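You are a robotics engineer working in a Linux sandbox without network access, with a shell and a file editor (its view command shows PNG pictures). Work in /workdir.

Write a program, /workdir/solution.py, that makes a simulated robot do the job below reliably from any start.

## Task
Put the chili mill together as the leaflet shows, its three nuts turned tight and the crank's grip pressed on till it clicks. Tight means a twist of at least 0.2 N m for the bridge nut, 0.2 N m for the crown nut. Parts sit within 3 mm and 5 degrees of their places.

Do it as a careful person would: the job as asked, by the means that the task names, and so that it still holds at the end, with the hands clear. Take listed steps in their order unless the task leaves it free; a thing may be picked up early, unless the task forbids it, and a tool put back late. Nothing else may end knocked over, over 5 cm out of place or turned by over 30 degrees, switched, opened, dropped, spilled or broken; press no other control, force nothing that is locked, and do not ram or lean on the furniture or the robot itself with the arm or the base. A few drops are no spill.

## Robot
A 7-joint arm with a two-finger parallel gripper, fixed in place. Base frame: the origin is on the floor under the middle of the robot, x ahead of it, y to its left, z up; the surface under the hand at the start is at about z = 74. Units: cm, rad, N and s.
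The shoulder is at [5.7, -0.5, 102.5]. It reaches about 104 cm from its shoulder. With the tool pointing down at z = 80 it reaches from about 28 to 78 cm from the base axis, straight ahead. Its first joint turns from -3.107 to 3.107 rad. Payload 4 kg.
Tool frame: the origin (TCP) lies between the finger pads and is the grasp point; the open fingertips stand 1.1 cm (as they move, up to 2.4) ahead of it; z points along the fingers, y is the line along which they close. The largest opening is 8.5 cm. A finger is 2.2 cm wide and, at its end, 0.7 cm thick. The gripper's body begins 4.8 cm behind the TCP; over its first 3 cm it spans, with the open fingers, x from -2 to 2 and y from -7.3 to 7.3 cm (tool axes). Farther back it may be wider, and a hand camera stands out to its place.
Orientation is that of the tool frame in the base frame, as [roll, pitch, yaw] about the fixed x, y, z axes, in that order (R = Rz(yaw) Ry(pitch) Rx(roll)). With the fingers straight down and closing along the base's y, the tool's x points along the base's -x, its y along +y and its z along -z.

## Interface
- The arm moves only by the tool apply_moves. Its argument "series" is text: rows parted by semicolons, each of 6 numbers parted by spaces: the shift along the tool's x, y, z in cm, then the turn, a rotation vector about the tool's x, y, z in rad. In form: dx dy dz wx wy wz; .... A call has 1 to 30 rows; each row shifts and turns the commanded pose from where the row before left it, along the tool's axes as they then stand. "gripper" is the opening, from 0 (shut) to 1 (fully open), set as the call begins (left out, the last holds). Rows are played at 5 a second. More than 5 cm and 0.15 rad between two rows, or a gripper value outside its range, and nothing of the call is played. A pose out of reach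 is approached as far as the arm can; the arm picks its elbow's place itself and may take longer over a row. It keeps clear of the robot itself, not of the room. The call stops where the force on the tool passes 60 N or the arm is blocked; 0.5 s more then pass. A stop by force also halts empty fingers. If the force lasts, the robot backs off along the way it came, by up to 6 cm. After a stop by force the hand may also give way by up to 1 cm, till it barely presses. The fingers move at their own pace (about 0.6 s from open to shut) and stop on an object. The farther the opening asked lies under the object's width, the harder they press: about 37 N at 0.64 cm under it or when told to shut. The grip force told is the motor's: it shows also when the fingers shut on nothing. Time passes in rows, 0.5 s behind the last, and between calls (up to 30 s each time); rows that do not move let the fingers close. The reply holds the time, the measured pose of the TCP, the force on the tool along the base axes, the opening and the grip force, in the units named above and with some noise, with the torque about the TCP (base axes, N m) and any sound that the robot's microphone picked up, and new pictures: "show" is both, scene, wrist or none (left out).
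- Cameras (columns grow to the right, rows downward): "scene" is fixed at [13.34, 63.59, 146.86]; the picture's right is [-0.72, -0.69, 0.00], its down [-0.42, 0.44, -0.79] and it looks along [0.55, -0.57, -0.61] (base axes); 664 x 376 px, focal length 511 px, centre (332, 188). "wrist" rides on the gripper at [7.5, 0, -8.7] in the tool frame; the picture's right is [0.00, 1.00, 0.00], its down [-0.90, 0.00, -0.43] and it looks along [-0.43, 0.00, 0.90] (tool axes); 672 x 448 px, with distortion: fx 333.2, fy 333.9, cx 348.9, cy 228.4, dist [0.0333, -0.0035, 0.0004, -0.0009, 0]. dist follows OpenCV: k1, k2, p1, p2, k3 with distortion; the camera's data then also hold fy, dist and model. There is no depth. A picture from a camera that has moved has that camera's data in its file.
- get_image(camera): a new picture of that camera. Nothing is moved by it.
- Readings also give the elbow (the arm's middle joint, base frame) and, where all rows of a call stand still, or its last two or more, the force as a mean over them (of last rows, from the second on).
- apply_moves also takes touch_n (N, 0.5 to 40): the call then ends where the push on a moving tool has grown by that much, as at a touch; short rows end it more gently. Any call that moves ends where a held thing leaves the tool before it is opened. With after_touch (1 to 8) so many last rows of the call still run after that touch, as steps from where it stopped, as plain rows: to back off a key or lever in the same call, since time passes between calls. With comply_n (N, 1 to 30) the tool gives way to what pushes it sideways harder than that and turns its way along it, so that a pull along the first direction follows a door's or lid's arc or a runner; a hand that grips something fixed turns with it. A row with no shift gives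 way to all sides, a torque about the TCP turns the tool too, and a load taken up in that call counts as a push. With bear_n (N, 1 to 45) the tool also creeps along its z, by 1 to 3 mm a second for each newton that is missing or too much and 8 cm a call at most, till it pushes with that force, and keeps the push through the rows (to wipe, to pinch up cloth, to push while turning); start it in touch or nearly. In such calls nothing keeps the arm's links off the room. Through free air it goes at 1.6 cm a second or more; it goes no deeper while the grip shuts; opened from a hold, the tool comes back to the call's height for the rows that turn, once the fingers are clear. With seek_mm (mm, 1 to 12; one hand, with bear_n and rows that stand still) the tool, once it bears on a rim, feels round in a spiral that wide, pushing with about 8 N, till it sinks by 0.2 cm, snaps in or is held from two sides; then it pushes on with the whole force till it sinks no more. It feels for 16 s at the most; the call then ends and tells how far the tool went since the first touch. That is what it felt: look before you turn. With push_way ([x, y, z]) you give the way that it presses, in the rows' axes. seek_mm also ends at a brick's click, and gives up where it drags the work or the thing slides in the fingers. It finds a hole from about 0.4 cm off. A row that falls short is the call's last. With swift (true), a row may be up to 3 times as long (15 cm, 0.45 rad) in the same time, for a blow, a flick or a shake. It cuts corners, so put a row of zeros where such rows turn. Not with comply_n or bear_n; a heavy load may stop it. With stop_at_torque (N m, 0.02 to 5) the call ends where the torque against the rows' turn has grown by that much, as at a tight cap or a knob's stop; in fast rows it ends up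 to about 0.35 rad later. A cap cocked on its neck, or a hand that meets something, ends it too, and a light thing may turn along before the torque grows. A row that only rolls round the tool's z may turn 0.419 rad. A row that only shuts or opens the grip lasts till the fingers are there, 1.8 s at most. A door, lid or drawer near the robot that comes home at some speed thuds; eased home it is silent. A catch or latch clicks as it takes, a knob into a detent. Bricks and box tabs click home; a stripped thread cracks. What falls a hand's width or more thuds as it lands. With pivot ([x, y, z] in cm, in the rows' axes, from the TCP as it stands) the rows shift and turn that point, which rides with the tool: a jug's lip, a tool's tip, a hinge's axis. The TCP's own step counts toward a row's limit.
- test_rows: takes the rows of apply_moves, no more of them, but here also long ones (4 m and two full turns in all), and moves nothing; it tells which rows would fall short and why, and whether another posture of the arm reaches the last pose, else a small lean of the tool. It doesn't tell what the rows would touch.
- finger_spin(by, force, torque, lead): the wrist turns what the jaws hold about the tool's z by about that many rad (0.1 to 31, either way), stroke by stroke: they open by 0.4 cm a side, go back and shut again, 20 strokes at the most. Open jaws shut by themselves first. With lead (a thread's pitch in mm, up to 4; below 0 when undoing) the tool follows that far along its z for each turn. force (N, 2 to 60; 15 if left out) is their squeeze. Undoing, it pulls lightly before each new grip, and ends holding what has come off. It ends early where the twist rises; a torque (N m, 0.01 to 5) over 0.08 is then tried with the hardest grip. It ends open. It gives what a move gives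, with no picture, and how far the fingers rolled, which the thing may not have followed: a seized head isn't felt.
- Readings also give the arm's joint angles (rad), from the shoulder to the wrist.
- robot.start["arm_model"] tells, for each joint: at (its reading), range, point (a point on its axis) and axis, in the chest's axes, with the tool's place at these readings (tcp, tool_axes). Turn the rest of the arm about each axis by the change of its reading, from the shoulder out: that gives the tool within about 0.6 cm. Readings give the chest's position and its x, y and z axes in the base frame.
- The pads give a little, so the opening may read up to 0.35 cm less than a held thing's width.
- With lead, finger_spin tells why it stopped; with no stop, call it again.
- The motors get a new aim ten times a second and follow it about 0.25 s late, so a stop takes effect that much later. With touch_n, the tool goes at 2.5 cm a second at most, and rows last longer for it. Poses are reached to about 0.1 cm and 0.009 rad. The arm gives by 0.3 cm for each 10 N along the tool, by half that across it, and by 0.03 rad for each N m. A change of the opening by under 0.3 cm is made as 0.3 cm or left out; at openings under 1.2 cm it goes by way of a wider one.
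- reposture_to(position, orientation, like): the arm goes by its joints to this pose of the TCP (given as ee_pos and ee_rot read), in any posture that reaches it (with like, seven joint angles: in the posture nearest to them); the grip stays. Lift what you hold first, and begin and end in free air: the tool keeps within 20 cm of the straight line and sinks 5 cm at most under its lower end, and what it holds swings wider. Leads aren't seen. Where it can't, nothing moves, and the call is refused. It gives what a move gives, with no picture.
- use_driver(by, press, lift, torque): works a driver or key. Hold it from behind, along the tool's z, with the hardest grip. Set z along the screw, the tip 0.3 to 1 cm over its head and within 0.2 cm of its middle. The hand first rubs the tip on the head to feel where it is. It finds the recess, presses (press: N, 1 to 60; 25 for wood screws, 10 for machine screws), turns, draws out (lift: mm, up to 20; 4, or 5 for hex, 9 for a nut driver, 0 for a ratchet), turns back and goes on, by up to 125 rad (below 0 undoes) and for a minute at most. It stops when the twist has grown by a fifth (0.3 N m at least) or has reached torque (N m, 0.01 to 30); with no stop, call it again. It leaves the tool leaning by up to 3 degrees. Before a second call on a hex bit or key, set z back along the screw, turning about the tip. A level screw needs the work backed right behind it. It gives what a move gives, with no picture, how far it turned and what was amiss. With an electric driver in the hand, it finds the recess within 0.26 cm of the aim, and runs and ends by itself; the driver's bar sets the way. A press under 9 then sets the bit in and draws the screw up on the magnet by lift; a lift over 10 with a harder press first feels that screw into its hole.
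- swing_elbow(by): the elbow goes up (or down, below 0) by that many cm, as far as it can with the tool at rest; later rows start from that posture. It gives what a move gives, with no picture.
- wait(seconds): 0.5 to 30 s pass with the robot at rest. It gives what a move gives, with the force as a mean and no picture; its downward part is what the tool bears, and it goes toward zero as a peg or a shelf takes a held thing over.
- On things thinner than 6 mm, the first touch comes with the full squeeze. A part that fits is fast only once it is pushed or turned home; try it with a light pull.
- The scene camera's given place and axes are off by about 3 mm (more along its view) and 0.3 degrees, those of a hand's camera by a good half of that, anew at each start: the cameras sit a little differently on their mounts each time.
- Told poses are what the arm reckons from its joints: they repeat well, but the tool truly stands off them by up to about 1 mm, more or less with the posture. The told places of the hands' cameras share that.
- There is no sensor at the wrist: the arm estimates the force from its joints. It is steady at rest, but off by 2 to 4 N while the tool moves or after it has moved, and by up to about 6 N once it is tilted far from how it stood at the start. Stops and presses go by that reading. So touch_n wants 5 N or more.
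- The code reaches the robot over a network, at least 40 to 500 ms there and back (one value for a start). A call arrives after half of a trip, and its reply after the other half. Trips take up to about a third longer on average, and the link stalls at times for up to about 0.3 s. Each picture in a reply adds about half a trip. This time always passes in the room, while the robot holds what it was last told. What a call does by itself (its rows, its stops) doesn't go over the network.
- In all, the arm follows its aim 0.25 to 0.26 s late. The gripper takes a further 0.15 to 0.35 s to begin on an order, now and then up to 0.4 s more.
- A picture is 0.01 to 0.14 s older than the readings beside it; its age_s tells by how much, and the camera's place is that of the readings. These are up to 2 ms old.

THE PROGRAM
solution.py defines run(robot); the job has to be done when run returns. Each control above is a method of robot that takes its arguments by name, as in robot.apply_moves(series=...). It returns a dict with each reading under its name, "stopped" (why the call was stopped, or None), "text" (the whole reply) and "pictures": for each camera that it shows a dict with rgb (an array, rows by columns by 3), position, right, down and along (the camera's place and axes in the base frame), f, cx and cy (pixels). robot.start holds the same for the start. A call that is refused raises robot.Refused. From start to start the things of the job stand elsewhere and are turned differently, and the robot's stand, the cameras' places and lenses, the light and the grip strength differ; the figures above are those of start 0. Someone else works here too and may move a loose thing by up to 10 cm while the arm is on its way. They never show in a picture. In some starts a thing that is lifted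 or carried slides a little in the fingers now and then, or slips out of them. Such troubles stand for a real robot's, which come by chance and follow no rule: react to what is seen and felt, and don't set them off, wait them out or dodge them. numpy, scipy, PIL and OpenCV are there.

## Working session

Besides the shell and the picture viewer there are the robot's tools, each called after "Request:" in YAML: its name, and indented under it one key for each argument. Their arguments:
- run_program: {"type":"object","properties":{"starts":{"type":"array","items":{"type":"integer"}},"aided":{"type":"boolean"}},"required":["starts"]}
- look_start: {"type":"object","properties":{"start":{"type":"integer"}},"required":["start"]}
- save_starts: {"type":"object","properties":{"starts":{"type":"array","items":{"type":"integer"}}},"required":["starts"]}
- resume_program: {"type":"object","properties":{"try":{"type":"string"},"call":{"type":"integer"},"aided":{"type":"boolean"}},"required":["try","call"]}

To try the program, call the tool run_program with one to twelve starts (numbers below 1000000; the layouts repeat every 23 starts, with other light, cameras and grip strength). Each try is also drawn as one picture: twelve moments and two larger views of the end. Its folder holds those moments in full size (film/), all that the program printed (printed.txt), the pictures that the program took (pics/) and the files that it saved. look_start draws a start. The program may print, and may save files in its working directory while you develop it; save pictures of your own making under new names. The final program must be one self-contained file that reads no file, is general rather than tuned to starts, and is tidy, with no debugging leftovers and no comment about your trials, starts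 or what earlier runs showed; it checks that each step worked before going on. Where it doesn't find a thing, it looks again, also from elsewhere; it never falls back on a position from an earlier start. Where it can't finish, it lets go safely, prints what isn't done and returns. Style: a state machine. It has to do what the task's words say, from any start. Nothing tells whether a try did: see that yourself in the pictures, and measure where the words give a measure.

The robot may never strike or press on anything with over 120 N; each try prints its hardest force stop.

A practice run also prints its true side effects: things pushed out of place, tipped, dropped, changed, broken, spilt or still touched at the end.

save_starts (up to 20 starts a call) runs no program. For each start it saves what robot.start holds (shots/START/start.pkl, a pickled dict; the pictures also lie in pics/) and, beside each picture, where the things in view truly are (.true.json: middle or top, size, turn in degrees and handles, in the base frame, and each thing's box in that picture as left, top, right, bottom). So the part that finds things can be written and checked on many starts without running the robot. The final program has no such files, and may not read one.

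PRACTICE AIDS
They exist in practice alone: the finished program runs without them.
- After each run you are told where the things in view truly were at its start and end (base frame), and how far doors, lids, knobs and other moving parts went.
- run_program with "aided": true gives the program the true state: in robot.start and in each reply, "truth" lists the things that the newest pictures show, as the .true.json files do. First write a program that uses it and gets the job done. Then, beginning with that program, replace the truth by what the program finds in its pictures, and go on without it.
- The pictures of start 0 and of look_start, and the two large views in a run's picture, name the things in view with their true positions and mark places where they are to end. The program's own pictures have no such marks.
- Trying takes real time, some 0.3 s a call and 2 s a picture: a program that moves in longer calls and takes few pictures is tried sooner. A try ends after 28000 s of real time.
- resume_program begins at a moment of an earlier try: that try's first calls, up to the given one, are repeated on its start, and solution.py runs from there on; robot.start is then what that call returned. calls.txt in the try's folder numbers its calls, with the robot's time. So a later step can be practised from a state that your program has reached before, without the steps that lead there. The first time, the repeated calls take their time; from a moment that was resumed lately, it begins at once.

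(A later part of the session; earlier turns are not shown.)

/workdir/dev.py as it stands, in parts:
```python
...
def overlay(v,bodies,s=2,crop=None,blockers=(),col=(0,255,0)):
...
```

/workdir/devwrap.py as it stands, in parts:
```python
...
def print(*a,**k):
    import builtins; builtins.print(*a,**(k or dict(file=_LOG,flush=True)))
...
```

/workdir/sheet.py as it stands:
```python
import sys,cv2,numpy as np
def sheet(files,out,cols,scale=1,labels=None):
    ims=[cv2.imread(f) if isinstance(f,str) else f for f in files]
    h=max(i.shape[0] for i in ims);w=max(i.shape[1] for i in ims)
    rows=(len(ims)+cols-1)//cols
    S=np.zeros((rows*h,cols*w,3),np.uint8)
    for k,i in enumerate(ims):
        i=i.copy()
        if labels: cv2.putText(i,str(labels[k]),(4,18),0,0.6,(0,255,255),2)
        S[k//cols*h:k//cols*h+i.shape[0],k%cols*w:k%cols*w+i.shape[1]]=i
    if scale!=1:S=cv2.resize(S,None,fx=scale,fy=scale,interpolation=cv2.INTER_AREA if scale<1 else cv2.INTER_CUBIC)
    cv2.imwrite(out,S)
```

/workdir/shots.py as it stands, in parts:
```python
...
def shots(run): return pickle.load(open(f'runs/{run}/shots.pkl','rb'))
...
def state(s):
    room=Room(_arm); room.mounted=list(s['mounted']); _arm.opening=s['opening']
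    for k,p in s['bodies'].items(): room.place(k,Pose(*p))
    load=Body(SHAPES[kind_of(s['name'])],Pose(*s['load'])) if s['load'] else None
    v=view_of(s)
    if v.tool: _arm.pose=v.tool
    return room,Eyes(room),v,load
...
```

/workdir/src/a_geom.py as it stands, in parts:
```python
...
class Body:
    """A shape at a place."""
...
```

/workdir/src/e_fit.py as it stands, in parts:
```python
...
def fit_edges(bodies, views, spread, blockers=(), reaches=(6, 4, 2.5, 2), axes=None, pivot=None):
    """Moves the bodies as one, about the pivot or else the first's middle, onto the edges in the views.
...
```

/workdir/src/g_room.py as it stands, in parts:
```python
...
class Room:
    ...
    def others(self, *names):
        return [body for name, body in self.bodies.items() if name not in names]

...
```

```bash
cd /workdir; cat ctx.sh; ./ctx.sh 018_start117 2 42 3 | cut -c1-260
```

```text
#!/bin/sh
# ctx.sh RUN K [BEFORE] [AFTER] [WIDTH]: log round the K-th trouble
n=$(grep -n '!! TROUBLE' /workdir/runs/$1/log.txt | sed -n "${2}p" | cut -d: -f1)
a=$((n-${3:-20})); [ $a -lt 1 ] && a=1
sed -n "${a},$((n+${4:-3}))p" /workdir/runs/$1/log.txt | sed 's/  */ /g; s/push_way=[^]]*]//; s/; the commanded pose is now the measured one//' | cut -c1-${5:-190}
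SAVED 259
== choose first nut
== plan_mounting second nut
 #260 picture 86 scene
 #261 t740 8 rows gripper=1.0 -> [ 47.33 -26.44 83.18] F[-0.4 -2.7 -0.1] w8.51 
 #262 t742 2 rows touch_n=18 gripper=1.0 -> [ 44.67 -29.15 81.39] F[-1. -0.5 -0.8] w8.51 
 #263 picture 87 wrist
 estimate: second nut 1 views merit 1.34 at [ 45.52 -30.84 74.75] axis [-0. 0. 1.] err [ 0.02 -0.04 0.05] tilt 0/0 (0.2s)
 #264 t747 18 rows touch_n=18 gripper=1.0 -> [ 46.12 -30.45 81.01] F[-1.1 1.2 0.1] w8.51 
 #265 picture 88 wrist
 estimate: second nut 2 views merit 1.22 at [ 45.51 -30.82 74.75] axis [0. 0. 1.] err [ 0.01 -0.02 0.05] tilt 0/0 (0.2s)
 transfer: second nut pitch 0 cost 0.1+0.0 open 4.7 (0.0s)
== take second nut
 #266 t750 5 rows touch_n=18 gripper=0.55 -> [ 45.45 -30.78 80.33] F[-1.2 -1.6 -0.7] w4.65 
 #267 picture 89 wrist
 confirm: [-0. 0.01 0. ] err [ 0.01 -0.01 0.05] tilt 0/0 (0.1s)
 #268 t753 8 rows touch_n=10 -> [ 45.55 -30.82 76.82] F[-1. -1.8 0.3] w4.65 
 #269 t754 2 rows -> [ 45.56 -30.82 76.82] F[-0.8 -2.1 0.9] w4.65 
 #270 t755 2 rows -> [ 45.5 -30.86 76.74] F[-0.8 -2.7 0. ] w4.65 
 #271 t758 3 rows gripper=0.22 -> [ 45.49 -30.86 76.74] F[-0.8 -2.8 0.3] w2.61 
 #272 picture 90 wrist
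 in_hand: moved [-0.04 -0. -0. ] turned -0.0 share 0.43 err [-0. -0.03 -0.06] tilt 0/0 (0.0s)
== lift second nut left -15.40
 #273 t760 4 rows -> [ 45.47 -30.8 79.72] F[-0.7 -2.2 -1.3] w2.61 
== carry second nut left -12.41
 #274 t763 14 rows -> [ 69.82 -16.52 96.2 ] F[-0.9 -0.2 -1. ] w2.57 
== align second nut left 4.07
 #275 picture 91 wrist
 in_hand: moved [-0.04 0. 0.38] turned -0.6 share 0.43 err [-0.1 0.02 -0.05] tilt 0/1 (0.4s)
 mill_again: share True case [ 69.78 -10.8 75.2 ] -89.93 (0.2s)
== insert second nut left 3.71
 #276 t765 3 rows -> [ 69.71 -16.47 94.68] F[0.3 0. 0.5] w2.57 
 #277 t766 2 rows -> [ 69.87 -16.46 94.49] F[ 1.3 -0.9 -0.4] w2.57 
 #278 t768 2 rows -> [ 69.8 -16.54 94.64] F[ 1.5 -0.4 -0.8] w2.57 
 #279 t771 15 rows touch_n=6.0 -> [ 69.73 -16.53 93.79] F[0.9 0.1 0.3] w2.57 stopped in row 13: TOUCH
 #280 t774 10 rows bear_n=8  seek_mm=4 -> [ 69.67 -16.49 92.94] F[-0.4 0.5 0.6] w2.57 the tool went since the first touch: [-0.08, 0.04, -0.81] | stopped in row 10: it sank and bears again, 
== screw second nut left 0.43
 #281 t837 finger_spin by=20 force=15 torque=0.3 lead=1.25 -> [ 69.73 -16.46 92.73] F[-1.4 -2.2 -0.7] w3.93 fingers rolled: 16.057 | strokes: 6
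 #282 t910 finger_spin by=20 force=15 torque=0.3 lead=1.25 -> [ 69.76 -16.44 92.57] F[-0.7 -0.2 -1.7] w3.93 fingers rolled: 15.708 | strokes: 6
 #283 t971 finger_spin by=20 force=15 torque=0.3 lead=1.25 -> [ 69.73 -16.41 92.46] F[-0.7 -0.7 0.4] w3.96 fingers rolled: 7.33 | strokes: 6
 #284 t990 finger_spin by=20 force=15 torque=0.3 lead=1.25 -> [ 69.42 -16.52 92.95] F[-0.8 -1.5 -0.2] w0.00 fingers rolled: 0.0 | strokes: 0 | stopped: the grip shut on nothing
 #285 t992 finger_spin by=20 force=15 torque=0.3 lead=1.25 -> [ 69.42 -16.52 92.95] F[-0.8 -1.5 -0.2] w0.00 fingers rolled: 0.0 | strokes: 0 | stopped: the jaws are shut, and hold nothing
!! TROUBLE the second nut does not get tight
screw: the second nut does not get tight
== recover second nut
 #286 t993 3 rows -> [ 69.42 -16.52 92.95] F[-0.8 -1.4 -0.1] w0.00 
```

```bash
cd /workdir; ./ctx.sh 018_start134 1 14 45 | cut -c1-240
```

```text
 estimate: first nut 2 views merit 1.25 at [ 55.76 -16.67 75.95] axis [-0. -0. 1.] err [-0.04 0.03 0.05] tilt 0/0 (0.4s)
 transfer: first nut pitch 0 cost 0.1+0.0 open 4.7 (0.0s)
== take first nut
 #206 t419 17 rows touch_n=18 gripper=0.55 -> [ 55.79 -16.63 81.48] F[ 1. -0.1 0.2] w4.68 
 #207 picture 66 wrist
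 confirm: [ 0.02 -0.03 0. ] err [-0.02 -0. 0.05] tilt 0/0 (0.1s)
 #208 t421 7 rows touch_n=10 -> [ 55.79 -16.69 78.02] F[ 0.4 -0.5 1.3] w4.68 
 #209 t423 3 rows gripper=0.22 -> [ 55.79 -16.68 78.05] F[ 0.5 -0.6 1.2] w2.67 
 #210 picture 67 wrist
 in_hand: moved [-0.06 0. -0. ] turned -0.0 share 0.50 err [-0.06 0.05 -0.09] tilt 0/0 (0.0s)
== lift first nut left -13.43
 #211 t426 4 rows -> [ 55.71 -16.68 80.91] F[ 0.8 -0.8 -1.2] w2.67 
== carry first nut left -10.53
 #212 t427 19 rows -> [ 52.37 -10.7 86.34] F[-0.2 -1.9 -0.6] w1.56 stopped in row 6: the held thing left the tool
!! TROUBLE the arm did not get there: stopped in row 6: the held thing left the tool
carry: the arm did not get there: stopped in row 6: the held thing left the tool
== recover first nut left -5.90
 #213 t428 3 rows -> [ 52.37 -10.69 86.37] F[ 0.2 -2.2 -0.8] w1.89 
 #214 t430 3 rows gripper=0.36 -> [ 52.37 -10.69 86.37] F[ 0.1 -2.2 -0.9] w3.09 
 #215 t432 6 rows -> [ 52.39 -10.65 90.4 ] F[ 0.5 0.5 -2.1] w3.09 
== survey first nut
 #216 t436 18 rows gripper=1.0 -> [ 47.62 22.06 100.84] F[ 0.1 -0.6 1.1] w8.52 
 #217 picture 68 wrist
 #218 t438 7 rows gripper=1.0 -> [ 49.4 -0.91 100.99] F[-0.2 1.6 0.6] w8.52 
 #219 picture 69 wrist
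 #220 t441 7 rows gripper=1.0 -> [ 47.74 -23.51 100.92] F[1.4 0.4 1.1] w8.52 
 #221 picture 70 wrist
 #222 t443 5 rows gripper=1.0 -> [ 64.14 -22. 100.9 ] F[1.4 0.5 1.5] w8.52 
 #223 picture 71 wrist
 #224 t445 6 rows gripper=1.0 -> [ 63.96 -0.7 100.93] F[ 1.2 -1. 0.8] w8.52 
 #225 picture 72 wrist
 #226 t447 6 rows gripper=1.0 -> [ 64.08 20.56 100.86] F[-0.8 -1. 0.5] w8.52 
 #227 picture 73 wrist
 #228 picture 74 scene
 estimate: first nut 7 views merit 1.18 at [ 49.65 -13.92 75.58] axis [0. 0. 1.] err [-0.05 0.08 -0.32] tilt 0/180 (0.5s)
 estimate: second nut 7 views merit 0.84 at [46.32 6.15 75.95] axis [ 0. -0. 1.] err [-0.08 0.05 0.05] tilt 0/0 (0.4s)
 estimate: washer 7 views merit 1.41 at [ 55.65 -26.76 76.25] axis [-0. 0. 1.] err [-0.05 0.04 0.05] tilt 0/0 (0.3s)
 estimate: collar 7 views merit 1.40 at [ 37.14 -12.57 74.5 ] axis [ 0. -0. 1.] err [-0.06 0.03 0. ] tilt 0/0 (0.3s)
 estimate: crank 7 views merit 1.24 at [ 65.47 -35.85 75.58] axis [ 0.06 -0.1 0.99] err [-0.03 0.15 0.18] tilt 6/7 (0.4s)
 estimate: crown 7 views merit 1.42 at [ 44.6 -19.14 76.3 ] axis [ 0. -0. 1.] err [-0.1 0.06 0. ] tilt 0/0 (0.3s)
 estimate: grip 7 views merit 1.45 at [ 47.38 -32.89 75.96] axis [-0.34 -0.87 -0.35] err [-0.02 0.11 0.16] tilt 110/110 (0.3s)
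== locate_case first nut
 #229 t453 7 rows gripper=1.0 -> [ 64.76 -0.72 101.74] F[ 0.7 -0.7 -1.1] w8.52 
 #230 picture 75 wrist
 mill_again: share True case [64.69 -0.76 75.19] -90.12 (0.2s)
 #231 t458 18 rows gripper=1.0 -> [60.6 -9.72 99.48] F[-0.9 -0.7 -0.2] w8.52 
 #232 picture 76 wrist
 mill_again: share True case [64.68 -0.87 75.19] -90.21 (0.2s)
SAVED 232
== choose first nut
== plan_mounting first nut
 #233 picture 77 scene
 estimate: first nut 1 views merit 0.24 at [ 56.93 -14.78 76.01] axis [-0.07 -0.38 0.92] err [ 10.53 -20.88 0.11] tilt 23/0 (0.0s)
 #234 t460 4 rows gripper=1.0 -> [ 52.08 -11.65 85.17] F[ 0.2 -0.2 -0.3] w8.52 
 #235 t462 2 rows touch_n=18 gripper=1.0 -> [ 49.98 -12.23 81.6 ] F[ 0.7 -0.4 0.9] w8.52 
 #236 picture 78 wrist
 estimate: first nut 1 views merit 1.14 at [ 49.66 -13.64 75.34] axis [-0.07 -0.38 0.92] err [-0.04 0.36 -0.56] tilt 23/180 (0.2s)
 #237 t468 22 rows touch_n=18 gripper=1.0 -> [ 49.4 -13.96 81.63] F[ 1.9 -1.3 0.5] w8.52 
 #238 picture 79 wrist
 estimate: first nut 2 views merit 0.89 at [ 49.62 -13.95 75.57] axis [0. 0. 1.] err [-0.08 0.05 -0.33] tilt 0/180 (0.3s)
```

```bash
cd /workdir; grep -h "finger_spin" runs/018_start117/log.txt | cut -c1-400; echo; grep -h "finger_spin" runs/018_*/log.txt runs/015_*/log.txt | grep -v "rose to" | sed 's/.*fingers rolled/rolled/' | sed 's/rolled: \([0-9]*\)\.[0-9]*/rolled \1/' | sort | uniq -c | sort -rn | cut -c1-250; echo;  grep -h "finger_spin" runs/018_*/log.txt | grep "rose to" | sed 's/.*torque=\([0-9.]*\).*fingers rolled/\1 rolled/' | cut -c1-200 | sort | awk 'NR%3==0'
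```

```text
   #254 t611 finger_spin by=20 force=15 torque=0.3 lead=1.25 -> [69.71 -5.01 92.46] F[-0.6  0.1  0.6] w3.93 fingers rolled: 15.533 | strokes: 6
   #255 t683 finger_spin by=20 force=15 torque=0.3 lead=1.25 -> [69.76 -5.08 92.17] F[-1.2  0.3 -1.6] w3.93 fingers rolled: 15.882 | strokes: 6
   #256 t732 finger_spin by=20 force=15 torque=0.3 lead=1.25 -> [69.69 -5.04 92.07] F[ 0.6 -0.9  1.5] w3.93 fingers rolled: 6.301 | strokes: 5 | stopped: the twist at the wrist rose to the torque asked for
   #281 t837 finger_spin by=20 force=15 torque=0.3 lead=1.25 -> [ 69.73 -16.46  92.73] F[-1.4 -2.2 -0.7] w3.93 fingers rolled: 16.057 | strokes: 6
   #282 t910 finger_spin by=20 force=15 torque=0.3 lead=1.25 -> [ 69.76 -16.44  92.57] F[-0.7 -0.2 -1.7] w3.93 fingers rolled: 15.708 | strokes: 6
   #283 t971 finger_spin by=20 force=15 torque=0.3 lead=1.25 -> [ 69.73 -16.41  92.46] F[-0.7 -0.7  0.4] w3.96 fingers rolled: 7.33 | strokes: 6
   #284 t990 finger_spin by=20 force=15 torque=0.3 lead=1.25 -> [ 69.42 -16.52  92.95] F[-0.8 -1.5 -0.2] w0.00 fingers rolled: 0.0 | strokes: 0 | stopped: the grip shut on nothing
   #285 t992 finger_spin by=20 force=15 torque=0.3 lead=1.25 -> [ 69.42 -16.52  92.95] F[-0.8 -1.5 -0.2] w0.00 fingers rolled: 0.0 | strokes: 0 | stopped: the jaws are shut, and hold nothing
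   #488 t1432 finger_spin by=20 force=15 torque=0.3 lead=1.25 -> [ 71.49 -18.2   92.03] F[-2.3  0.2  1.6] w4.03 fingers rolled: 1.955 | strokes: 5 | stopped: the twist at the wrist rose to the torque asked for
   #673 t1875 finger_spin by=20 force=15 torque=0.07 lead=1.25 -> [ 69.89 -12.74  95.58] F[ 1.4 -1.3 -0.9] w3.83 fingers rolled: 17.279 | strokes: 6
   #674 t1941 finger_spin by=20 force=15 torque=0.07 lead=1.25 -> [ 69.89 -12.74  95.38] F[-0.4  0.5 -0.4] w3.83 fingers rolled: 12.566 | strokes: 5
   #675 t1997 finger_spin by=20 force=15 torque=0.07 lead=1.25 -> [ 69.86 -12.68  95.21] F[-0.2 -2.1 -3.3] w3.80 fingers rolled: 7.854 | strokes: 5 | stopped: the twist at the wrist rose to the torque asked for
   #692 t2047 finger_spin by=20 force=15 torque=0.3 lead=1.25 -> [ 69.96 -12.85  94.98] F[-2.  -1.4  0. ] w3.96 fingers rolled: 0.82 | strokes: 2 | stopped: the twist at the wrist rose to the torque asked for

     36 rolled 15 | strokes: 6
     27 rolled 12 | strokes: 5
     17 rolled 4 | strokes: 3
      8 rolled 16 | strokes: 6
      6 rolled 17 | strokes: 6
      6 rolled 13 | strokes: 5
      6 rolled 0 | strokes: 0 | stopped: the jaws are shut, and hold nothing
      4 rolled 14 | strokes: 6
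      2 rolled 4 | strokes: 4
      2 rolled 14 | strokes: 5
      2 rolled 0 | strokes: 0 | stopped: the grip shut on nothing
      1 rolled 9 | strokes: 5 | stopped: the grip shut on nothing
      1 rolled 8 | strokes: 6
      1 rolled 7 | strokes: 6
      1 rolled 11 | strokes: 6

0.07 rolled: 11.432 | strokes: 6 | stopped: the twist at the wrist rose to the torque asked for
0.07 rolled: 7.854 | strokes: 5 | stopped: the twist at the wrist rose to the torque asked for
0.07 rolled: 9.634 | strokes: 6 | stopped: the twist at the wrist rose to the torque asked for
0.3 rolled: 0.017 | strokes: 2 | stopped: the twist at the wrist rose to the torque asked for
0.3 rolled: 0.192 | strokes: 2 | stopped: the twist at the wrist rose to the torque asked for
0.3 rolled: 0.384 | strokes: 2 | stopped: the twist at the wrist rose to the torque asked for
0.3 rolled: 0.942 | strokes: 2 | stopped: the twist at the wrist rose to the torque asked for
0.3 rolled: 1.414 | strokes: 4 | stopped: the twist at the wrist rose to the torque asked for
0.3 rolled: 4.712 | strokes: 4 | stopped: the twist at the wrist rose to the torque asked for
0.3 rolled: 6.091 | strokes: 4 | stopped: the twist at the wrist rose to the torque asked for
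0.3 rolled: 6.51 | strokes: 5 | stopped: the twist at the wrist rose to the torque asked for
0.3 rolled: 7.069 | strokes: 6 | stopped: the twist at the wrist rose to the torque asked for
0.3 rolled: 8.29 | strokes: 8 | stopped: the twist at the wrist rose to the torque asked for
0.3 rolled: 8.954 | strokes: 5 | stopped: the twist at the wrist rose to the torque asked for
0.3 rolled: 9.652 | strokes: 6 | stopped: the twist at the wrist rose to the torque asked for
```

```bash
cd /workdir; grep -n "spin" runs/018_start117/calls.txt | head -20; ls runs/018_start117 runs/018_start117/film; ./ctx.sh 018_start132 1 25 3 | cut -c1-240
```

```text
254:254 610.7 s finger_spin
255:255 683.1 s finger_spin
256:256 732.5 s finger_spin
281:281 837.4 s finger_spin
282:282 910.0 s finger_spin
283:283 970.8 s finger_spin
284:284 989.8 s finger_spin
285:285 992.0 s finger_spin
488:488 1431.6 s finger_spin
673:673 1875.3 s finger_spin
674:674 1940.7 s finger_spin
675:675 1997.4 s finger_spin
692:692 2046.7 s finger_spin
runs/018_start117:
calls.txt
film
film.png
log.txt
pics
printed.txt
saved.pkl
shots.pkl
solution.py

runs/018_start117/film:
00_0s.png
01_94s.png
02_210s.png
03_444s.png
04_910s.png
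05_1146s.png
06_1314s.png
07_1442s.png
08_1561s.png
09_1752s.png
10_2056s.png
11_2251s.png
 estimate: bridge 1 views merit 1.46 at [ 71.71 -26.25 76.5 ] axis [0. 0. 1.] err [ 0.01 0.05 -0.1 ] tilt 0/0 (0.3s)
 #171 t375 22 rows gripper=1.0 -> [ 71.76 -26.41 87.26] F[1. 1.7 0.9] w8.53 
 #172 picture 57 wrist
 estimate: bridge 2 views merit 1.21 at [ 71.72 -26.21 76.56] axis [ 0. -0. 1.] err [ 0.02 0.09 -0.04] tilt 0/0 (0.4s)
 transfer: bridge pitch 8 cost 0.5+0.1 open 4.2 (0.4s)
== take bridge
 #173 t378 3 rows gripper=0.49 -> [ 71.69 -25.89 84.51] F[1.5 1.8 0.9] w4.21 
 #174 t380 4 rows touch_n=18 gripper=0.49 -> [ 71.74 -25.48 81.7 ] F[0.5 1.6 0.8] w4.21 
 #175 picture 58 wrist
 confirm: [-0.02 -0.03 0. ] err [ 0. 0.05 -0.04] tilt 0/0 (0.1s)
 #176 t383 7 rows touch_n=10 -> [ 71.74 -25.97 78.21] F[1.1 2.4 1.2] w4.21 
 #177 t384 2 rows -> [ 71.75 -25.97 78.26] F[0.9 2.5 1.2] w4.21 
 #178 t385 2 rows -> [ 71.63 -26.05 78.3 ] F[1.1 1.6 1.1] w4.21 
 #179 t387 3 rows gripper=0.16 -> [ 71.62 -26.05 78.29] F[0.9 1.6 1.2] w2.20 
 #180 picture 59 wrist
 in_hand: moved [-0.02 -0. -0.01] turned -0.3 share 0.66 err [ 0.05 0.07 -0. ] tilt 1/0 (0.0s)
== lift bridge left -6.30
 #181 t389 4 rows -> [ 71.64 -26.16 81.31] F[ 0.6 1.6 -1.1] w2.20 
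== carry bridge left -3.32
 #182 t397 30 rows -> [ 69.26 -19.13 90.09] F[ 0.3 1.5 -1.5] w2.20 
 #183 t400 7 rows -> [64.66 -5.9 98.22] F[-0.2 2. -2.1] w2.20 
== align bridge left 7.50
 #184 picture 60 wrist
 in_hand: moved [ 0.02 0.01 -0. ] turned -0.2 share 0.69 err [-0.02 0.02 -0.04] tilt 0/1 (0.0s)
 mill_again: share False case [64.66 -5.79 75.2 ] -89.78 (0.1s)
!! TROUBLE the mill is not where it was
align: the mill is not where it was
== recover bridge left 7.46
 #185 t402 3 rows -> [64.67 -5.92 98.22] F[-0.4 1.9 -2. ] w2.20 
```

```bash
cd /workdir; cat shots.py; cat src/e_fit.py
```

```text
"rebuilds the program's state at a saved picture"
from tplan import *
TN={'till':'spice till','cone':'cone burr','ring':'ring burr','sleeve':'spacer sleeve','hopper':'mill hopper','bridge':'mill bridge','nut':'bridge nut','washer':'thrust washer','collar':'setting collar','crank':'mill crank','crown':'crown nut','grip':'crank grip','case':'mill case','board':'mill board','leaflet':'leaflet'}
def shots(run): return pickle.load(open(f'runs/{run}/shots.pkl','rb'))
def view_of(s):
    p=dict(s['pic']); p['rgb']=cv2.imdecode(p['rgb'],-1)
    return View(p,s['opening'],Pose(*s['corr']) if s['opening'] is not None else None)
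_arm=Arm(FakeRobot(0))
def state(s):
    room=Room(_arm); room.mounted=list(s['mounted']); _arm.opening=s['opening']
    for k,p in s['bodies'].items(): room.place(k,Pose(*p))
    load=Body(SHAPES[kind_of(s['name'])],Pose(*s['load'])) if s['load'] else None
    v=view_of(s)
    if v.tool: _arm.pose=v.tool
    return room,Eyes(room),v,load
def tru(s,name,near):
    ts=[t for t in s['truth'] if t['name']==TN[kind_of(name)]]
    return min(ts,key=lambda t:norm(np.array(t['centre'])-near)) if ts else None
def labels_im(v): return show(v.rgb,np.kron(v.chances.argmax(-1),np.ones((2,2),int)))


# ---------------------------------------------------------------- fitting shapes to the edges in pictures

def seen_edges(view, body, blockers=()):
    """The edge points of a body that the view shows, and their tangents."""
    eye = body.pose.local(view.eye)
    points, tangents, shown = body.shape.all_edges(eye)
    shown &= view.frames(body.pose(points))
    shown[shown] = ~body.shape.hides(points[shown], eye)
    shown[shown] = view.shows(body.pose(points[shown]), blockers)
    return body.pose(points[shown]), tangents[shown] @ body.pose.R.T


def edge_normals(view, points, tangents):
    pixels = view.project(points)
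    return pixels, unit(view.project(points + 0.01 * tangents) - pixels)[:, ::-1] * (1, -1)


def match_edges(view, points, tangents, pivot, reach):
    """For each edge point: its pixel offset, the trust in it, and how it follows a nudge about the pivot."""
    if not len(points):
        return np.zeros(0), np.zeros(0), np.zeros((0, 6))
    pixels, normals = edge_normals(view, points, tangents)
    slopes = np.stack([((view.project(points + 0.01 * e) - pixels) * normals).sum(1) / 0.01 for e in np.eye(3)], 1)
    return (*view.nearest_edges(pixels, normals, reach), np.c_[slopes, np.cross(points - pivot, slopes)])


def pull_to_edges(edges_at, pose, spread, reaches, axes=None):
    """Moves a pose till the edges that edges_at(pose) lists, as (view, points, tangents), lie on those in the views.

    spread is how far the pose may be off: three shifts and three turns along the axes (those of the base if None).
    Returns the pose and the share of the edges that the pictures bear out.
    """
    frame = np.kron(np.eye(2), np.eye(3) if axes is None else axes)
    stiffness = frame @ np.diag(1 / np.maximum(spread, 1e-5) ** 2) @ frame.T
    first, share = pose, 0.0
    for reach in reaches:
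        matches = [match_edges(*edges, pose.t, reach) for edges in edges_at(pose)]
        offsets, trust, slopes = map(np.concatenate, zip(*matches))
        step, drift = np.zeros(6), pose.step_from(first)
        for width in np.geomspace(0.6, 0.25, 5) * reach:
            weights = 0.5 * trust / (1 + ((offsets - slopes @ step) / width) ** 2) ** 2
            step = np.linalg.solve(slopes.T @ (slopes * weights[:, None]) + stiffness,
                                   slopes.T @ (weights * offsets) - stiffness @ drift)
        pose = pose.nudged(step)
        share = float((trust * np.exp(-((offsets - slopes @ step) / 0.9) ** 2)).sum() / (len(trust) + 5))
    return pose, share


def fit_edges(bodies, views, spread, blockers=(), reaches=(6, 4, 2.5, 2), axes=None, pivot=None):
    """Moves the bodies as one, about the pivot or else the first's middle, onto the edges in the views.

    Returns the first's pose and the share of the edges that the pictures bear out.
    """
    pivot = Pose(bodies[0].middle if pivot is None else pivot)
    riding = [Body(body.shape, pivot.inverse() @ body.pose) for body in bodies]

    def edges_at(pose):
        placed = [Body(body.shape, pose @ body.pose) for body in riding]
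        return [(view, *seen_edges(view, body, [b for b in placed if b is not body] + list(blockers)))
                for view in views for body in placed]

    pose, share = pull_to_edges(edges_at, pivot, spread, reaches, axes)
    return pose @ riding[0].pose, share


def camera_correction(views):
    """How the hand camera really sits on its mount, told by the edges of the open finger pads."""
    view = copy.copy(views[0])
    view.tones, view.camera = np.mean([v.tones for v in views], axis=0), CAMERA_MOUNT
    lines = [(np.linspace(a, b, count) * flip, np.tile(unit(np.subtract(b, a)) * flip, (count, 1)))
             for a, b, count in PAD_LINES for flip in ((1, 1, 1), (1, -1, 1))]
    points, tangents = map(np.concatenate, zip(*lines))
    shifts = np.array(list(itertools.product(np.arange(-0.72, 0.73, 0.06), repeat=3)))
    pixels = view.project(points + shifts[:, None]).astype(np.float32)
    normals = edge_normals(view, points, tangents)[1].astype(np.float32)
    steps = np.subtract(*[cv2.remap(view.tones, pixels + side * normals, None, cv2.INTER_LINEAR) for side in (1, -1)])
    rough = Pose(shifts[np.minimum(np.linalg.norm(steps, axis=2), 0.3).mean(1).argmax()])
    pose, _ = pull_to_edges(lambda p: [(view, p(points), tangents)], rough, [0.2] * 3 + [0.002] * 3, (3, 2, 2))
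    return CAMERA_MOUNT.inverse() @ pose.inverse() @ CAMERA_MOUNT


# ---------------------------------------------------------------- fitting shapes to labelled outlines

def miss(view, patch, point):
    return norm(cross(patch.ray, point - view.eye))


def patches_at(view, kind, point, slack=0.0):
    """The patches of that kind which may belong to a thing whose middle is at the point."""
    shape = SHAPES[kind]
    near = sorted((p for p in view.patches(labels_of(kind)) if miss(view, p, point) < shape.reach + slack),
                  key=lambda p: miss(view, p, point))
    if kind == 'nut':
        return near[:1]
    return [p for p in near if p.area > 0.12 * max(other.area for other in near)]


def touching_planes(view, patches, point):
    """Planes through the eye that touch the patches: rows of normal, offset, tolerance and whether it may be cut."""
    rays, cut = np.concatenate([p.rays for p in patches]), np.concatenate([p.cut for p in patches])
    middle = unit(rays.mean(0))
    ways = circle(14) @ swing(UP, middle).T
    extent = rays / (rays @ middle)[:, None] @ ways.T
    normals = unit(ways - extent.max(0)[:, None] * middle)
    tolerance = 0.03 + norm(point - view.eye) / view.focal[0] + (0 if view.tool else 0.4)
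    return np.c_[normals, normals @ view.eye, np.full(len(ways), tolerance), cut[extent.argmax(0)]]


def fit_outline(shape, rotations, planes, guess, spread=30.0, axes=None):
    """For each rotation, the pose in which the shape best touches the planes, and its cost.

    guess and spread tell where the shape's middle is thought to be, along the axes.
    """
    normals, offsets, widths, loose = planes[:, :3], planes[:, 3], planes[:, 4], planes[:, 5] > 0
    corners = (shape.corners - shape.middle).astype(np.float32)
    reach = np.concatenate([(corners @ (normals @ some).swapaxes(1, 2).astype(np.float32)).max(1)
                            for some in np.array_split(rotations, len(rotations) // 100 + 1)])
    wanted = offsets - reach - normals @ guess
    axes = np.eye(3) if axes is None else axes
    stiffness = axes @ np.diag(np.ones(3) / np.square(spread)) @ axes.T
    weights = np.where(loose, 0.03, 1.0) / widths ** 2 * np.ones_like(wanted)
    outer = (normals[:, :, None] * normals[:, None]).reshape(-1, 9)
    for _ in range(7):
        shifts = np.linalg.solve((weights @ outer).reshape(-1, 3, 3) + stiffness, ((weights * wanted) @ normals)[..., None])[..., 0]
        errors = (shifts @ normals.T - wanted) / widths
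        share = np.where(loose & (errors > 0), 0.03, 1.0)
        weights = share / (1 + (errors / 1.5) ** 2) / widths ** 2
    costs = (share * np.log1p((errors / 1.5) ** 2)).sum(1) + 0.4 * np.einsum('hi,ij,hj->h', shifts, stiffness, shifts)
    return guess + shifts - rotations @ shape.middle, costs


@functools.lru_cache(None)
def attitudes(kind):
    """The orientations in which a thing of that kind may lie."""
    def leaning(tilts, step):
        return [turn(tilt * way) for tilt in tilts for way in circle(max(1, round(2 * np.pi * np.sin(tilt) / step)))]

    if kind in ROUND:
        return np.array(leaning(np.radians(np.arange(0, 91 if kind in EITHER_WAY_UP else 181, 7.5)), 0.14))
    yaws = [about_z(angle) for angle in np.radians(np.arange(0, 360, 6))]
    if kind in ('case', 'leaflet'):
        return np.array(yaws)
    long_side = np.eye(3)[SHAPES[kind].half.argmax()]
    rolled = [turn(angle * long_side) for angle in np.radians(np.arange(45, 316, 22.5))]
    return np.array([yaw @ lean for yaw in yaws for lean in leaning(np.radians([0, 8, 16, 24]), 0.19) + rolled])


def likeness(kind, pose, views, blockers=(), labels=None):
    """How much of the thing the views should show at that pose, in views' worth, and how well they show its labels."""
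    body = Body(CASE_BLOCK if kind == 'case' else SHAPES[kind], pose)
    inside = body.shape.surface(0.4 if body.shape.reach < 4 else round(body.shape.reach / 10, 1))
    inside = pose(inside[::len(inside) // 60 + 1] * 0.94 + body.shape.middle * 0.06)
    labels = labels or labels_of(kind) + ('bore',) + ('rods',) * (kind == 'case')
    chances = np.concatenate([view.chance(inside[view.shows(inside, blockers)], labels) for view in views])
    return len(chances) / len(inside), float(chances.sum() / (len(chances) + 2))


def telltale(kind, pose, views):
    """Evidence, from -1 to 1, that the thing is this way round: its one bore, its knob or its wooden top."""
    marks = {'crown': ((0, 0, 0), -UP, 'bore'), 'grip': ((0, 0, 0), -UP, 'bore'),
             'crank': ((0, 0, PIN_FOOT), UP, 'bore'), 'till': ((0, -6.0, 2.2), UP, 'knob'),
             'case': ((0, 4.3, CASE_TOP), UP, 'wood')}
    if kind not in marks:
        return 0.0
    spot, facing, label = marks[kind]
    points = pose(spot + 0.12 * circle(4))
    weights = np.array([max(0, unit(v.eye - points[0]) @ pose.R @ facing - 0.25) * v.shows(points).all() for v in views])
    votes = np.array([2 * v.chance(points, (label,)).max() - 1 for v in views])
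    return float(weights @ votes / (weights.sum() + 0.15))
```

```bash
cd /workdir; cat src/d_camera.py; sed -n 1,200p dev.py | head -50
```

```text
# ---------------------------------------------------------------- pictures

WIDTHS = (12, 16, 28, 28, 36, 36, 36, 36, 36, 36, 36, 28, 16, 20, len(LABELS))


@functools.lru_cache(None)
def network():
    """The weights and biases of the small U-Net that labels pixels."""
    data = zlib.decompress(base64.b85decode(''.join(WEIGHTS.split())))
    layers, at = [], 0
    for taps, inputs, outputs in zip([9] * 13 + [1], WIDTHS, WIDTHS[1:]):
        scale, bias = np.frombuffer(data, '<f4', 2 * outputs, at).reshape(2, outputs)
        steps = np.frombuffer(data, np.int8, taps * inputs * outputs, at + 8 * outputs)
        layers.append((steps.reshape(taps, inputs, outputs) * scale, bias))
        at += 8 * outputs + steps.size
    return layers


def label_pixels(rgb):
    """For each pixel, at half size, the chance of each label."""
    layers = iter(network())

    def convolve(x):
        weights, bias = next(layers)
        padded = np.pad(x, ((1, 1), (1, 1), (0, 0)))
        taps = (padded[k // 3:k // 3 + x.shape[0], k % 3:k % 3 + x.shape[1]] @ weights[k] for k in range(9))
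        return np.maximum(sum(taps, bias), 0)

    def blocks(x):
        return x.reshape(x.shape[0] // 2, 2, x.shape[1] // 2, 2, -1).swapaxes(1, 2)

    rows, columns = rgb.shape[:2]
    x = np.log((rgb + 12.0) / (rgb.mean() + 12)) @ (4 * np.eye(3) - 0.85)
    x = blocks(np.pad(x.astype(np.float32), ((0, -rows % 32), (0, -columns % 32), (0, 0))))
    levels = [convolve(x.reshape(*x.shape[:2], 12))]
    for _ in range(4):
        levels.append(convolve(convolve(blocks(levels[-1]).mean((2, 3)))))
    x = levels.pop()
    while levels:
        x = convolve(x.repeat(2, 0).repeat(2, 1) + levels.pop())
    weights, bias = next(layers)
    scores = x[:rows // 2, :columns // 2] @ weights[0] + bias
    scores = np.exp(np.maximum(scores - scores.max(-1, keepdims=True), -12))
    return (scores * (255.4 / scores.sum(-1, keepdims=True))).astype(np.uint8)


def label_numbers(names):
    return [LABELS.index(name) for name in names]


class Patch:
    """A connected stretch of a picture: the rays of its outline, and where something may cut that outline."""

    def __init__(self, view, outline, area, cut):
        self.area, self.cut = area, cut
        self.rays = view.rays(outline)
        self.pixel = (outline.min(0) + outline.max(0)) / 2
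        self.ray = view.rays(self.pixel)[0]


class View:
    """A picture with its camera. A wrist picture also knows where the hand and its fingers were."""

    def __init__(self, picture, opening=None, correction=None):
        self.rgb = np.ascontiguousarray(picture['rgb'], np.uint8)
        self.size = np.array(self.rgb.shape[1::-1])
        self.focal = np.array([picture['f'], picture.get('fy', picture['f'])], float)
        self.centre = np.array([picture['cx'], picture['cy']], float)
        self.lens = np.array(picture.get('dist', np.zeros(5)), float)
        axes = np.c_[picture['right'], picture['down'], picture['along']]
        self.told = Pose(picture['position'], Rotation.from_matrix(axes).as_matrix())
        self.camera = self.told @ (correction or Pose())
        self.opening = opening
        self.tool = None if opening is None else self.told @ CAMERA_MOUNT.inverse()
        self._patches = {}

    @property
    def eye(self):
        return self.camera.t

    def tones(self):
        return cv2.GaussianBlur(np.log(self.rgb.astype(np.float32) + 25), (0, 0), 0.7)

    def chances(self):
        return label_pixels(self.rgb)

    def screened(self):
        """At half size, the pixels at the frame's border or near the fingers."""
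        mask = np.pad(np.zeros(self.size[::-1] // 2 - 2, np.uint8), 1, constant_values=1)
        for shape in fingers(self.opening) if self.tool else ():
            for solid in shape.solids:
                corners = (self.project(self.tool(solid.corners)) / 2).astype(np.int32)
                cv2.fillConvexPoly(mask, cv2.convexHull(corners), 1)
        return mask

    def project(self, points):
        p = self.camera.local(points)
        depth = np.maximum(p[..., 2], 0.5)
        x, y = np.clip(p[..., 0] / depth, -2, 2), np.clip(p[..., 1] / depth, -2, 2)
        k1, k2, p1, p2 = self.lens[:4]
        r2 = x * x + y * y
        gain = 1 + k1 * r2 + k2 * r2 * r2
        return np.stack([x * gain + 2 * p1 * x * y + p2 * (r2 + 2 * x * x),
                         y * gain + 2 * p2 * x * y + p1 * (r2 + 2 * y * y)], -1) * self.focal + self.centre

    def rays(self, pixels):
        matrix = np.array([[self.focal[0], 0, self.centre[0]], [0, self.focal[1], self.centre[1]], [0, 0, 1]])
        flat = cv2.undistortPoints(np.asarray(pixels, float).reshape(-1, 1, 2), matrix, self.lens)[:, 0]
        return unit(np.c_[flat, np.ones(len(flat))] @ self.camera.R.T)

    def on_level(self, ray, height):
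        return self.eye + ray * (height - self.eye[2]) / min(ray[2], -0.05)

    def frames(self, points, margin=5):
        pixels = self.project(points)
        ahead = self.camera.local(points)[..., 2] > 3
        return ahead & (pixels > margin).all(-1) & (pixels < self.size - 1 - margin).all(-1)

    def shows(self, points, blockers=()):
        """Which points are in the frame and behind neither the fingers nor one of the blockers."""
        shown = self.frames(points)
        own = [Body(shape, self.tool) for shape in fingers(self.opening)] if self.tool else []
        for body in own + list(blockers):
            if shown.any():
                shown[shown] = ~body.hides(points[shown], self.eye)
        return shown

    def chance(self, points, labels):
        """The chance that each point's pixel shows one of the labels."""
        rows, columns = self.chances.shape[:2]
        u, v = np.moveaxis((self.project(points) / 2 + 0.25).astype(int), -1, 0)
        return self.chances[np.clip(v, 0, rows - 1), np.clip(u, 0, columns - 1)][..., label_numbers(labels)].sum(-1) / 255

    def patches(self, labels):
        """The patches that show any of the labels."""
        if labels not in self._patches:
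            own, bore = self.chances[..., label_numbers(labels)].sum(-1, dtype=np.uint8), self.chances[..., -1]
            harmless = self.chances[..., label_numbers(('other', 'board', 'bore'))].sum(-1, dtype=np.uint8)
            foreign = cv2.erode((own + harmless < 110).astype(np.uint8), np.ones((2, 2)))
            cut = cv2.dilate(foreign | self.screened, np.ones((5, 5)))
            mask = cv2.resize(own + bore * (cv2.dilate(own, np.ones((5, 5))) > 128), None, fx=2, fy=2) > 127
            outlines = cv2.findContours(mask.astype(np.uint8), cv2.RETR_EXTERNAL, cv2.CHAIN_APPROX_NONE)[0]
            self._patches[labels] = [Patch(self, o[:, 0], cv2.contourArea(o), cut[o[:, 0, 1] // 2, o[:, 0, 0] // 2] > 0)
                                     for o in outlines if cv2.contourArea(o) > 20]
        return self._patches[labels]

    def nearest_edges(self, pixels, normals, reach):
        """Searches along each normal: the offset of the best edge in pixels and how far to trust it."""
        steps = np.arange(-reach - 1, reach + 1.01, 0.5)
        line = pixels[:, None] + normals[:, None] * steps[:, None]
        sideways = 1.2 * normals[:, None, ::-1] * (1, -1)
        profile = sum(cv2.remap(self.tones, (line + k * sideways).astype(np.float32), None, cv2.INTER_LINEAR,
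                                borderMode=cv2.BORDER_REPLICATE) for k in (-1, 0, 1)) / 3
        slope = np.linalg.norm(profile[:, 2:] - profile[:, :-2], axis=2)
        before, at, after, steps = slope[:, :-2], slope[:, 1:-1], slope[:, 2:], steps[2:-2]
        merit = np.where((at >= before) & (at > after), at * np.exp(-0.5 * (steps / (0.6 * reach)) ** 2), 0)
        best = np.arange(len(merit)), merit.argmax(1)
        bend = np.minimum(before[best] - 2 * at[best] + after[best], -1e-6)
        trust = np.clip((at[best] - 0.035) / 0.12, 0, 1) * (merit[best] > 0)
        return steps[best[1]] + np.clip(0.25 * (before[best] - after[best]) / bend, -0.5, 0.5), trust


def viewpoint(target, distance, azimuth, elevation, roll=0.0, row=0.0):
    """The tool pose whose camera sees the target from that side.

    With roll 0 the fingers lie on the upper side of the line of sight; row lifts the target in the picture (rad).
    """
    level = np.array([np.cos(azimuth), np.sin(azimuth), 0])
    along = -level * np.cos(elevation) - UP * np.sin(elevation)
    right = np.cross(level, UP)
    axes = np.c_[right, np.cross(along, right), along] @ about_z(roll) @ turn([-row, 0, 0])
    return Pose(target - along * distance, axes) @ CAMERA_MOUNT.inverse()
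"development helpers"
import pickle,glob,json,sys,time
from sheet import sheet
for _f in sorted(glob.glob('/workdir/src/*.py')): exec(compile(open(_f).read(),_f,'exec'))
np.set_printoptions(precision=3,suppress=True,linewidth=170)
def load_data(run):
    d=pickle.load(open(f'/workdir/runs/{run}/data.pkl','rb')); vs=[]
    for e in d['D']:
        p=dict(e['pic']); p['rgb']=cv2.imdecode(p['rgb'],-1); v=View(p,e['opening']); v.tag=e['tag']; v.truth=e['truth']; v.p=p; vs.append(v)
    return d['T'],vs
import os
RUNS=sorted([os.path.basename(os.path.dirname(f)) for f in glob.glob('/workdir/runs/0[01]*/data.pkl') if int(f.split('/')[3][:3])<=11],key=lambda r:int(r.split('start')[1]))
def overlay(v,bodies,s=2,crop=None,blockers=(),col=(0,255,0)):
    px=[v.project(seen_edges(v,b,[o for o in bodies if o is not b]+list(blockers))[0]) for b in bodies]; uv=np.concatenate(px)
    lo=np.zeros(2,int); hi=v.size.copy()
    if crop and len(uv):
        lo=np.maximum(uv.min(0)-12,0).astype(int); hi=np.minimum(uv.max(0)+12,v.size).astype(int); s=crop/max(hi-lo)
    elif crop: s=crop/max(hi)
    im=cv2.resize(v.rgb[lo[1]:hi[1],lo[0]:hi[0],::-1],None,fx=s,fy=s,interpolation=cv2.INTER_CUBIC)
    for p in (uv-lo+0.5)*s-0.5: cv2.circle(im,tuple((p*16).astype(int)),14,col,-1,cv2.LINE_AA,4)
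    return im
HE=pickle.load(open('/workdir/he_all.pkl','rb')) if os.path.exists('/workdir/he_all.pkl') else {}
def load_cal(run):
    T,vs=load_data(run); x=HE[run]
    for v in vs:
        if v.tag!='scene': v.camera=v.told@Pose(x[:3],turn(x[3:]))
    return T,vs
def tpose(t,local=(0,0,0)):
    return Pose(t['centre'],about_z(np.radians(t['yaw'])))@Pose(-np.array(local,float))
```

```bash
cd /workdir; export OPENBLAS_NUM_THREADS=1; grep -A1 "mill_again: share False" -B3 runs/018_*/log.txt | grep -E "picture|False" | cut -c1-140; cat > t1.py <<'E'
from shots import *
S=shots('018_start132'); ims=[]
for i in eval(sys.argv[1]):
    room,eyes,v,load=state(S[i]); names=['case']+[n for n in room.mounted if n in('hopper','bridge')]
    bl=room.others('leaflet','board',*names)+([Body(load.shape,v.tool@load.pose)] if load else [])
    pose,share=fit_edges([room.bodies[n] for n in names],[v],[0.15,0.15,0.005,0,0,0.01],bl,(8,5,3,2)); print(i,share,pose.t-room.bodies['case'].pose.t)
    ims.append(overlay(v,[room.bodies[n] for n in names],1.5,blockers=bl))
sheet(ims,'v/s.png',2)
E
python t1.py "[60,53]"
```

```text
runs/018_start117/log.txt-   #303 picture 99 wrist
runs/018_start117/log.txt:  mill_again: share False case [ 69.78 -10.8   75.2 ] -89.93 (0.2s)
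runs/018_start132/log.txt-   #165 picture 53 wrist
runs/018_start132/log.txt:  mill_again: share False case [64.66 -5.79 75.2 ] -89.78 (0.1s)
runs/018_start132/log.txt-   #167 picture 54 wrist
runs/018_start132/log.txt:  mill_again: share False case [64.66 -5.79 75.2 ] -89.78 (0.1s)
runs/018_start132/log.txt-   #184 picture 60 wrist
runs/018_start132/log.txt:  mill_again: share False case [64.66 -5.79 75.2 ] -89.78 (0.1s)
runs/018_start132/log.txt-   #216 picture 69 wrist
runs/018_start132/log.txt:  mill_again: share False case [64.66 -5.79 75.2 ] -89.78 (0.1s)
runs/018_start132/log.txt-   #247 picture 78 wrist
runs/018_start132/log.txt:  mill_again: share False case [64.66 -5.79 75.2 ] -89.78 (0.1s)
runs/018_start132/log.txt-   #279 picture 87 wrist
runs/018_start132/log.txt:  mill_again: share False case [64.66 -5.79 75.2 ] -89.78 (0.1s)
runs/018_start132/log.txt-   #312 picture 102 wrist
runs/018_start132/log.txt:  mill_again: share False case [64.66 -5.79 75.2 ] -89.78 (0.2s)
60 0.11216332928297214 [ 0.082 -0.024 -0.   ]
53 0.13365708988662597 [0.096 0.043 0.   ]
```

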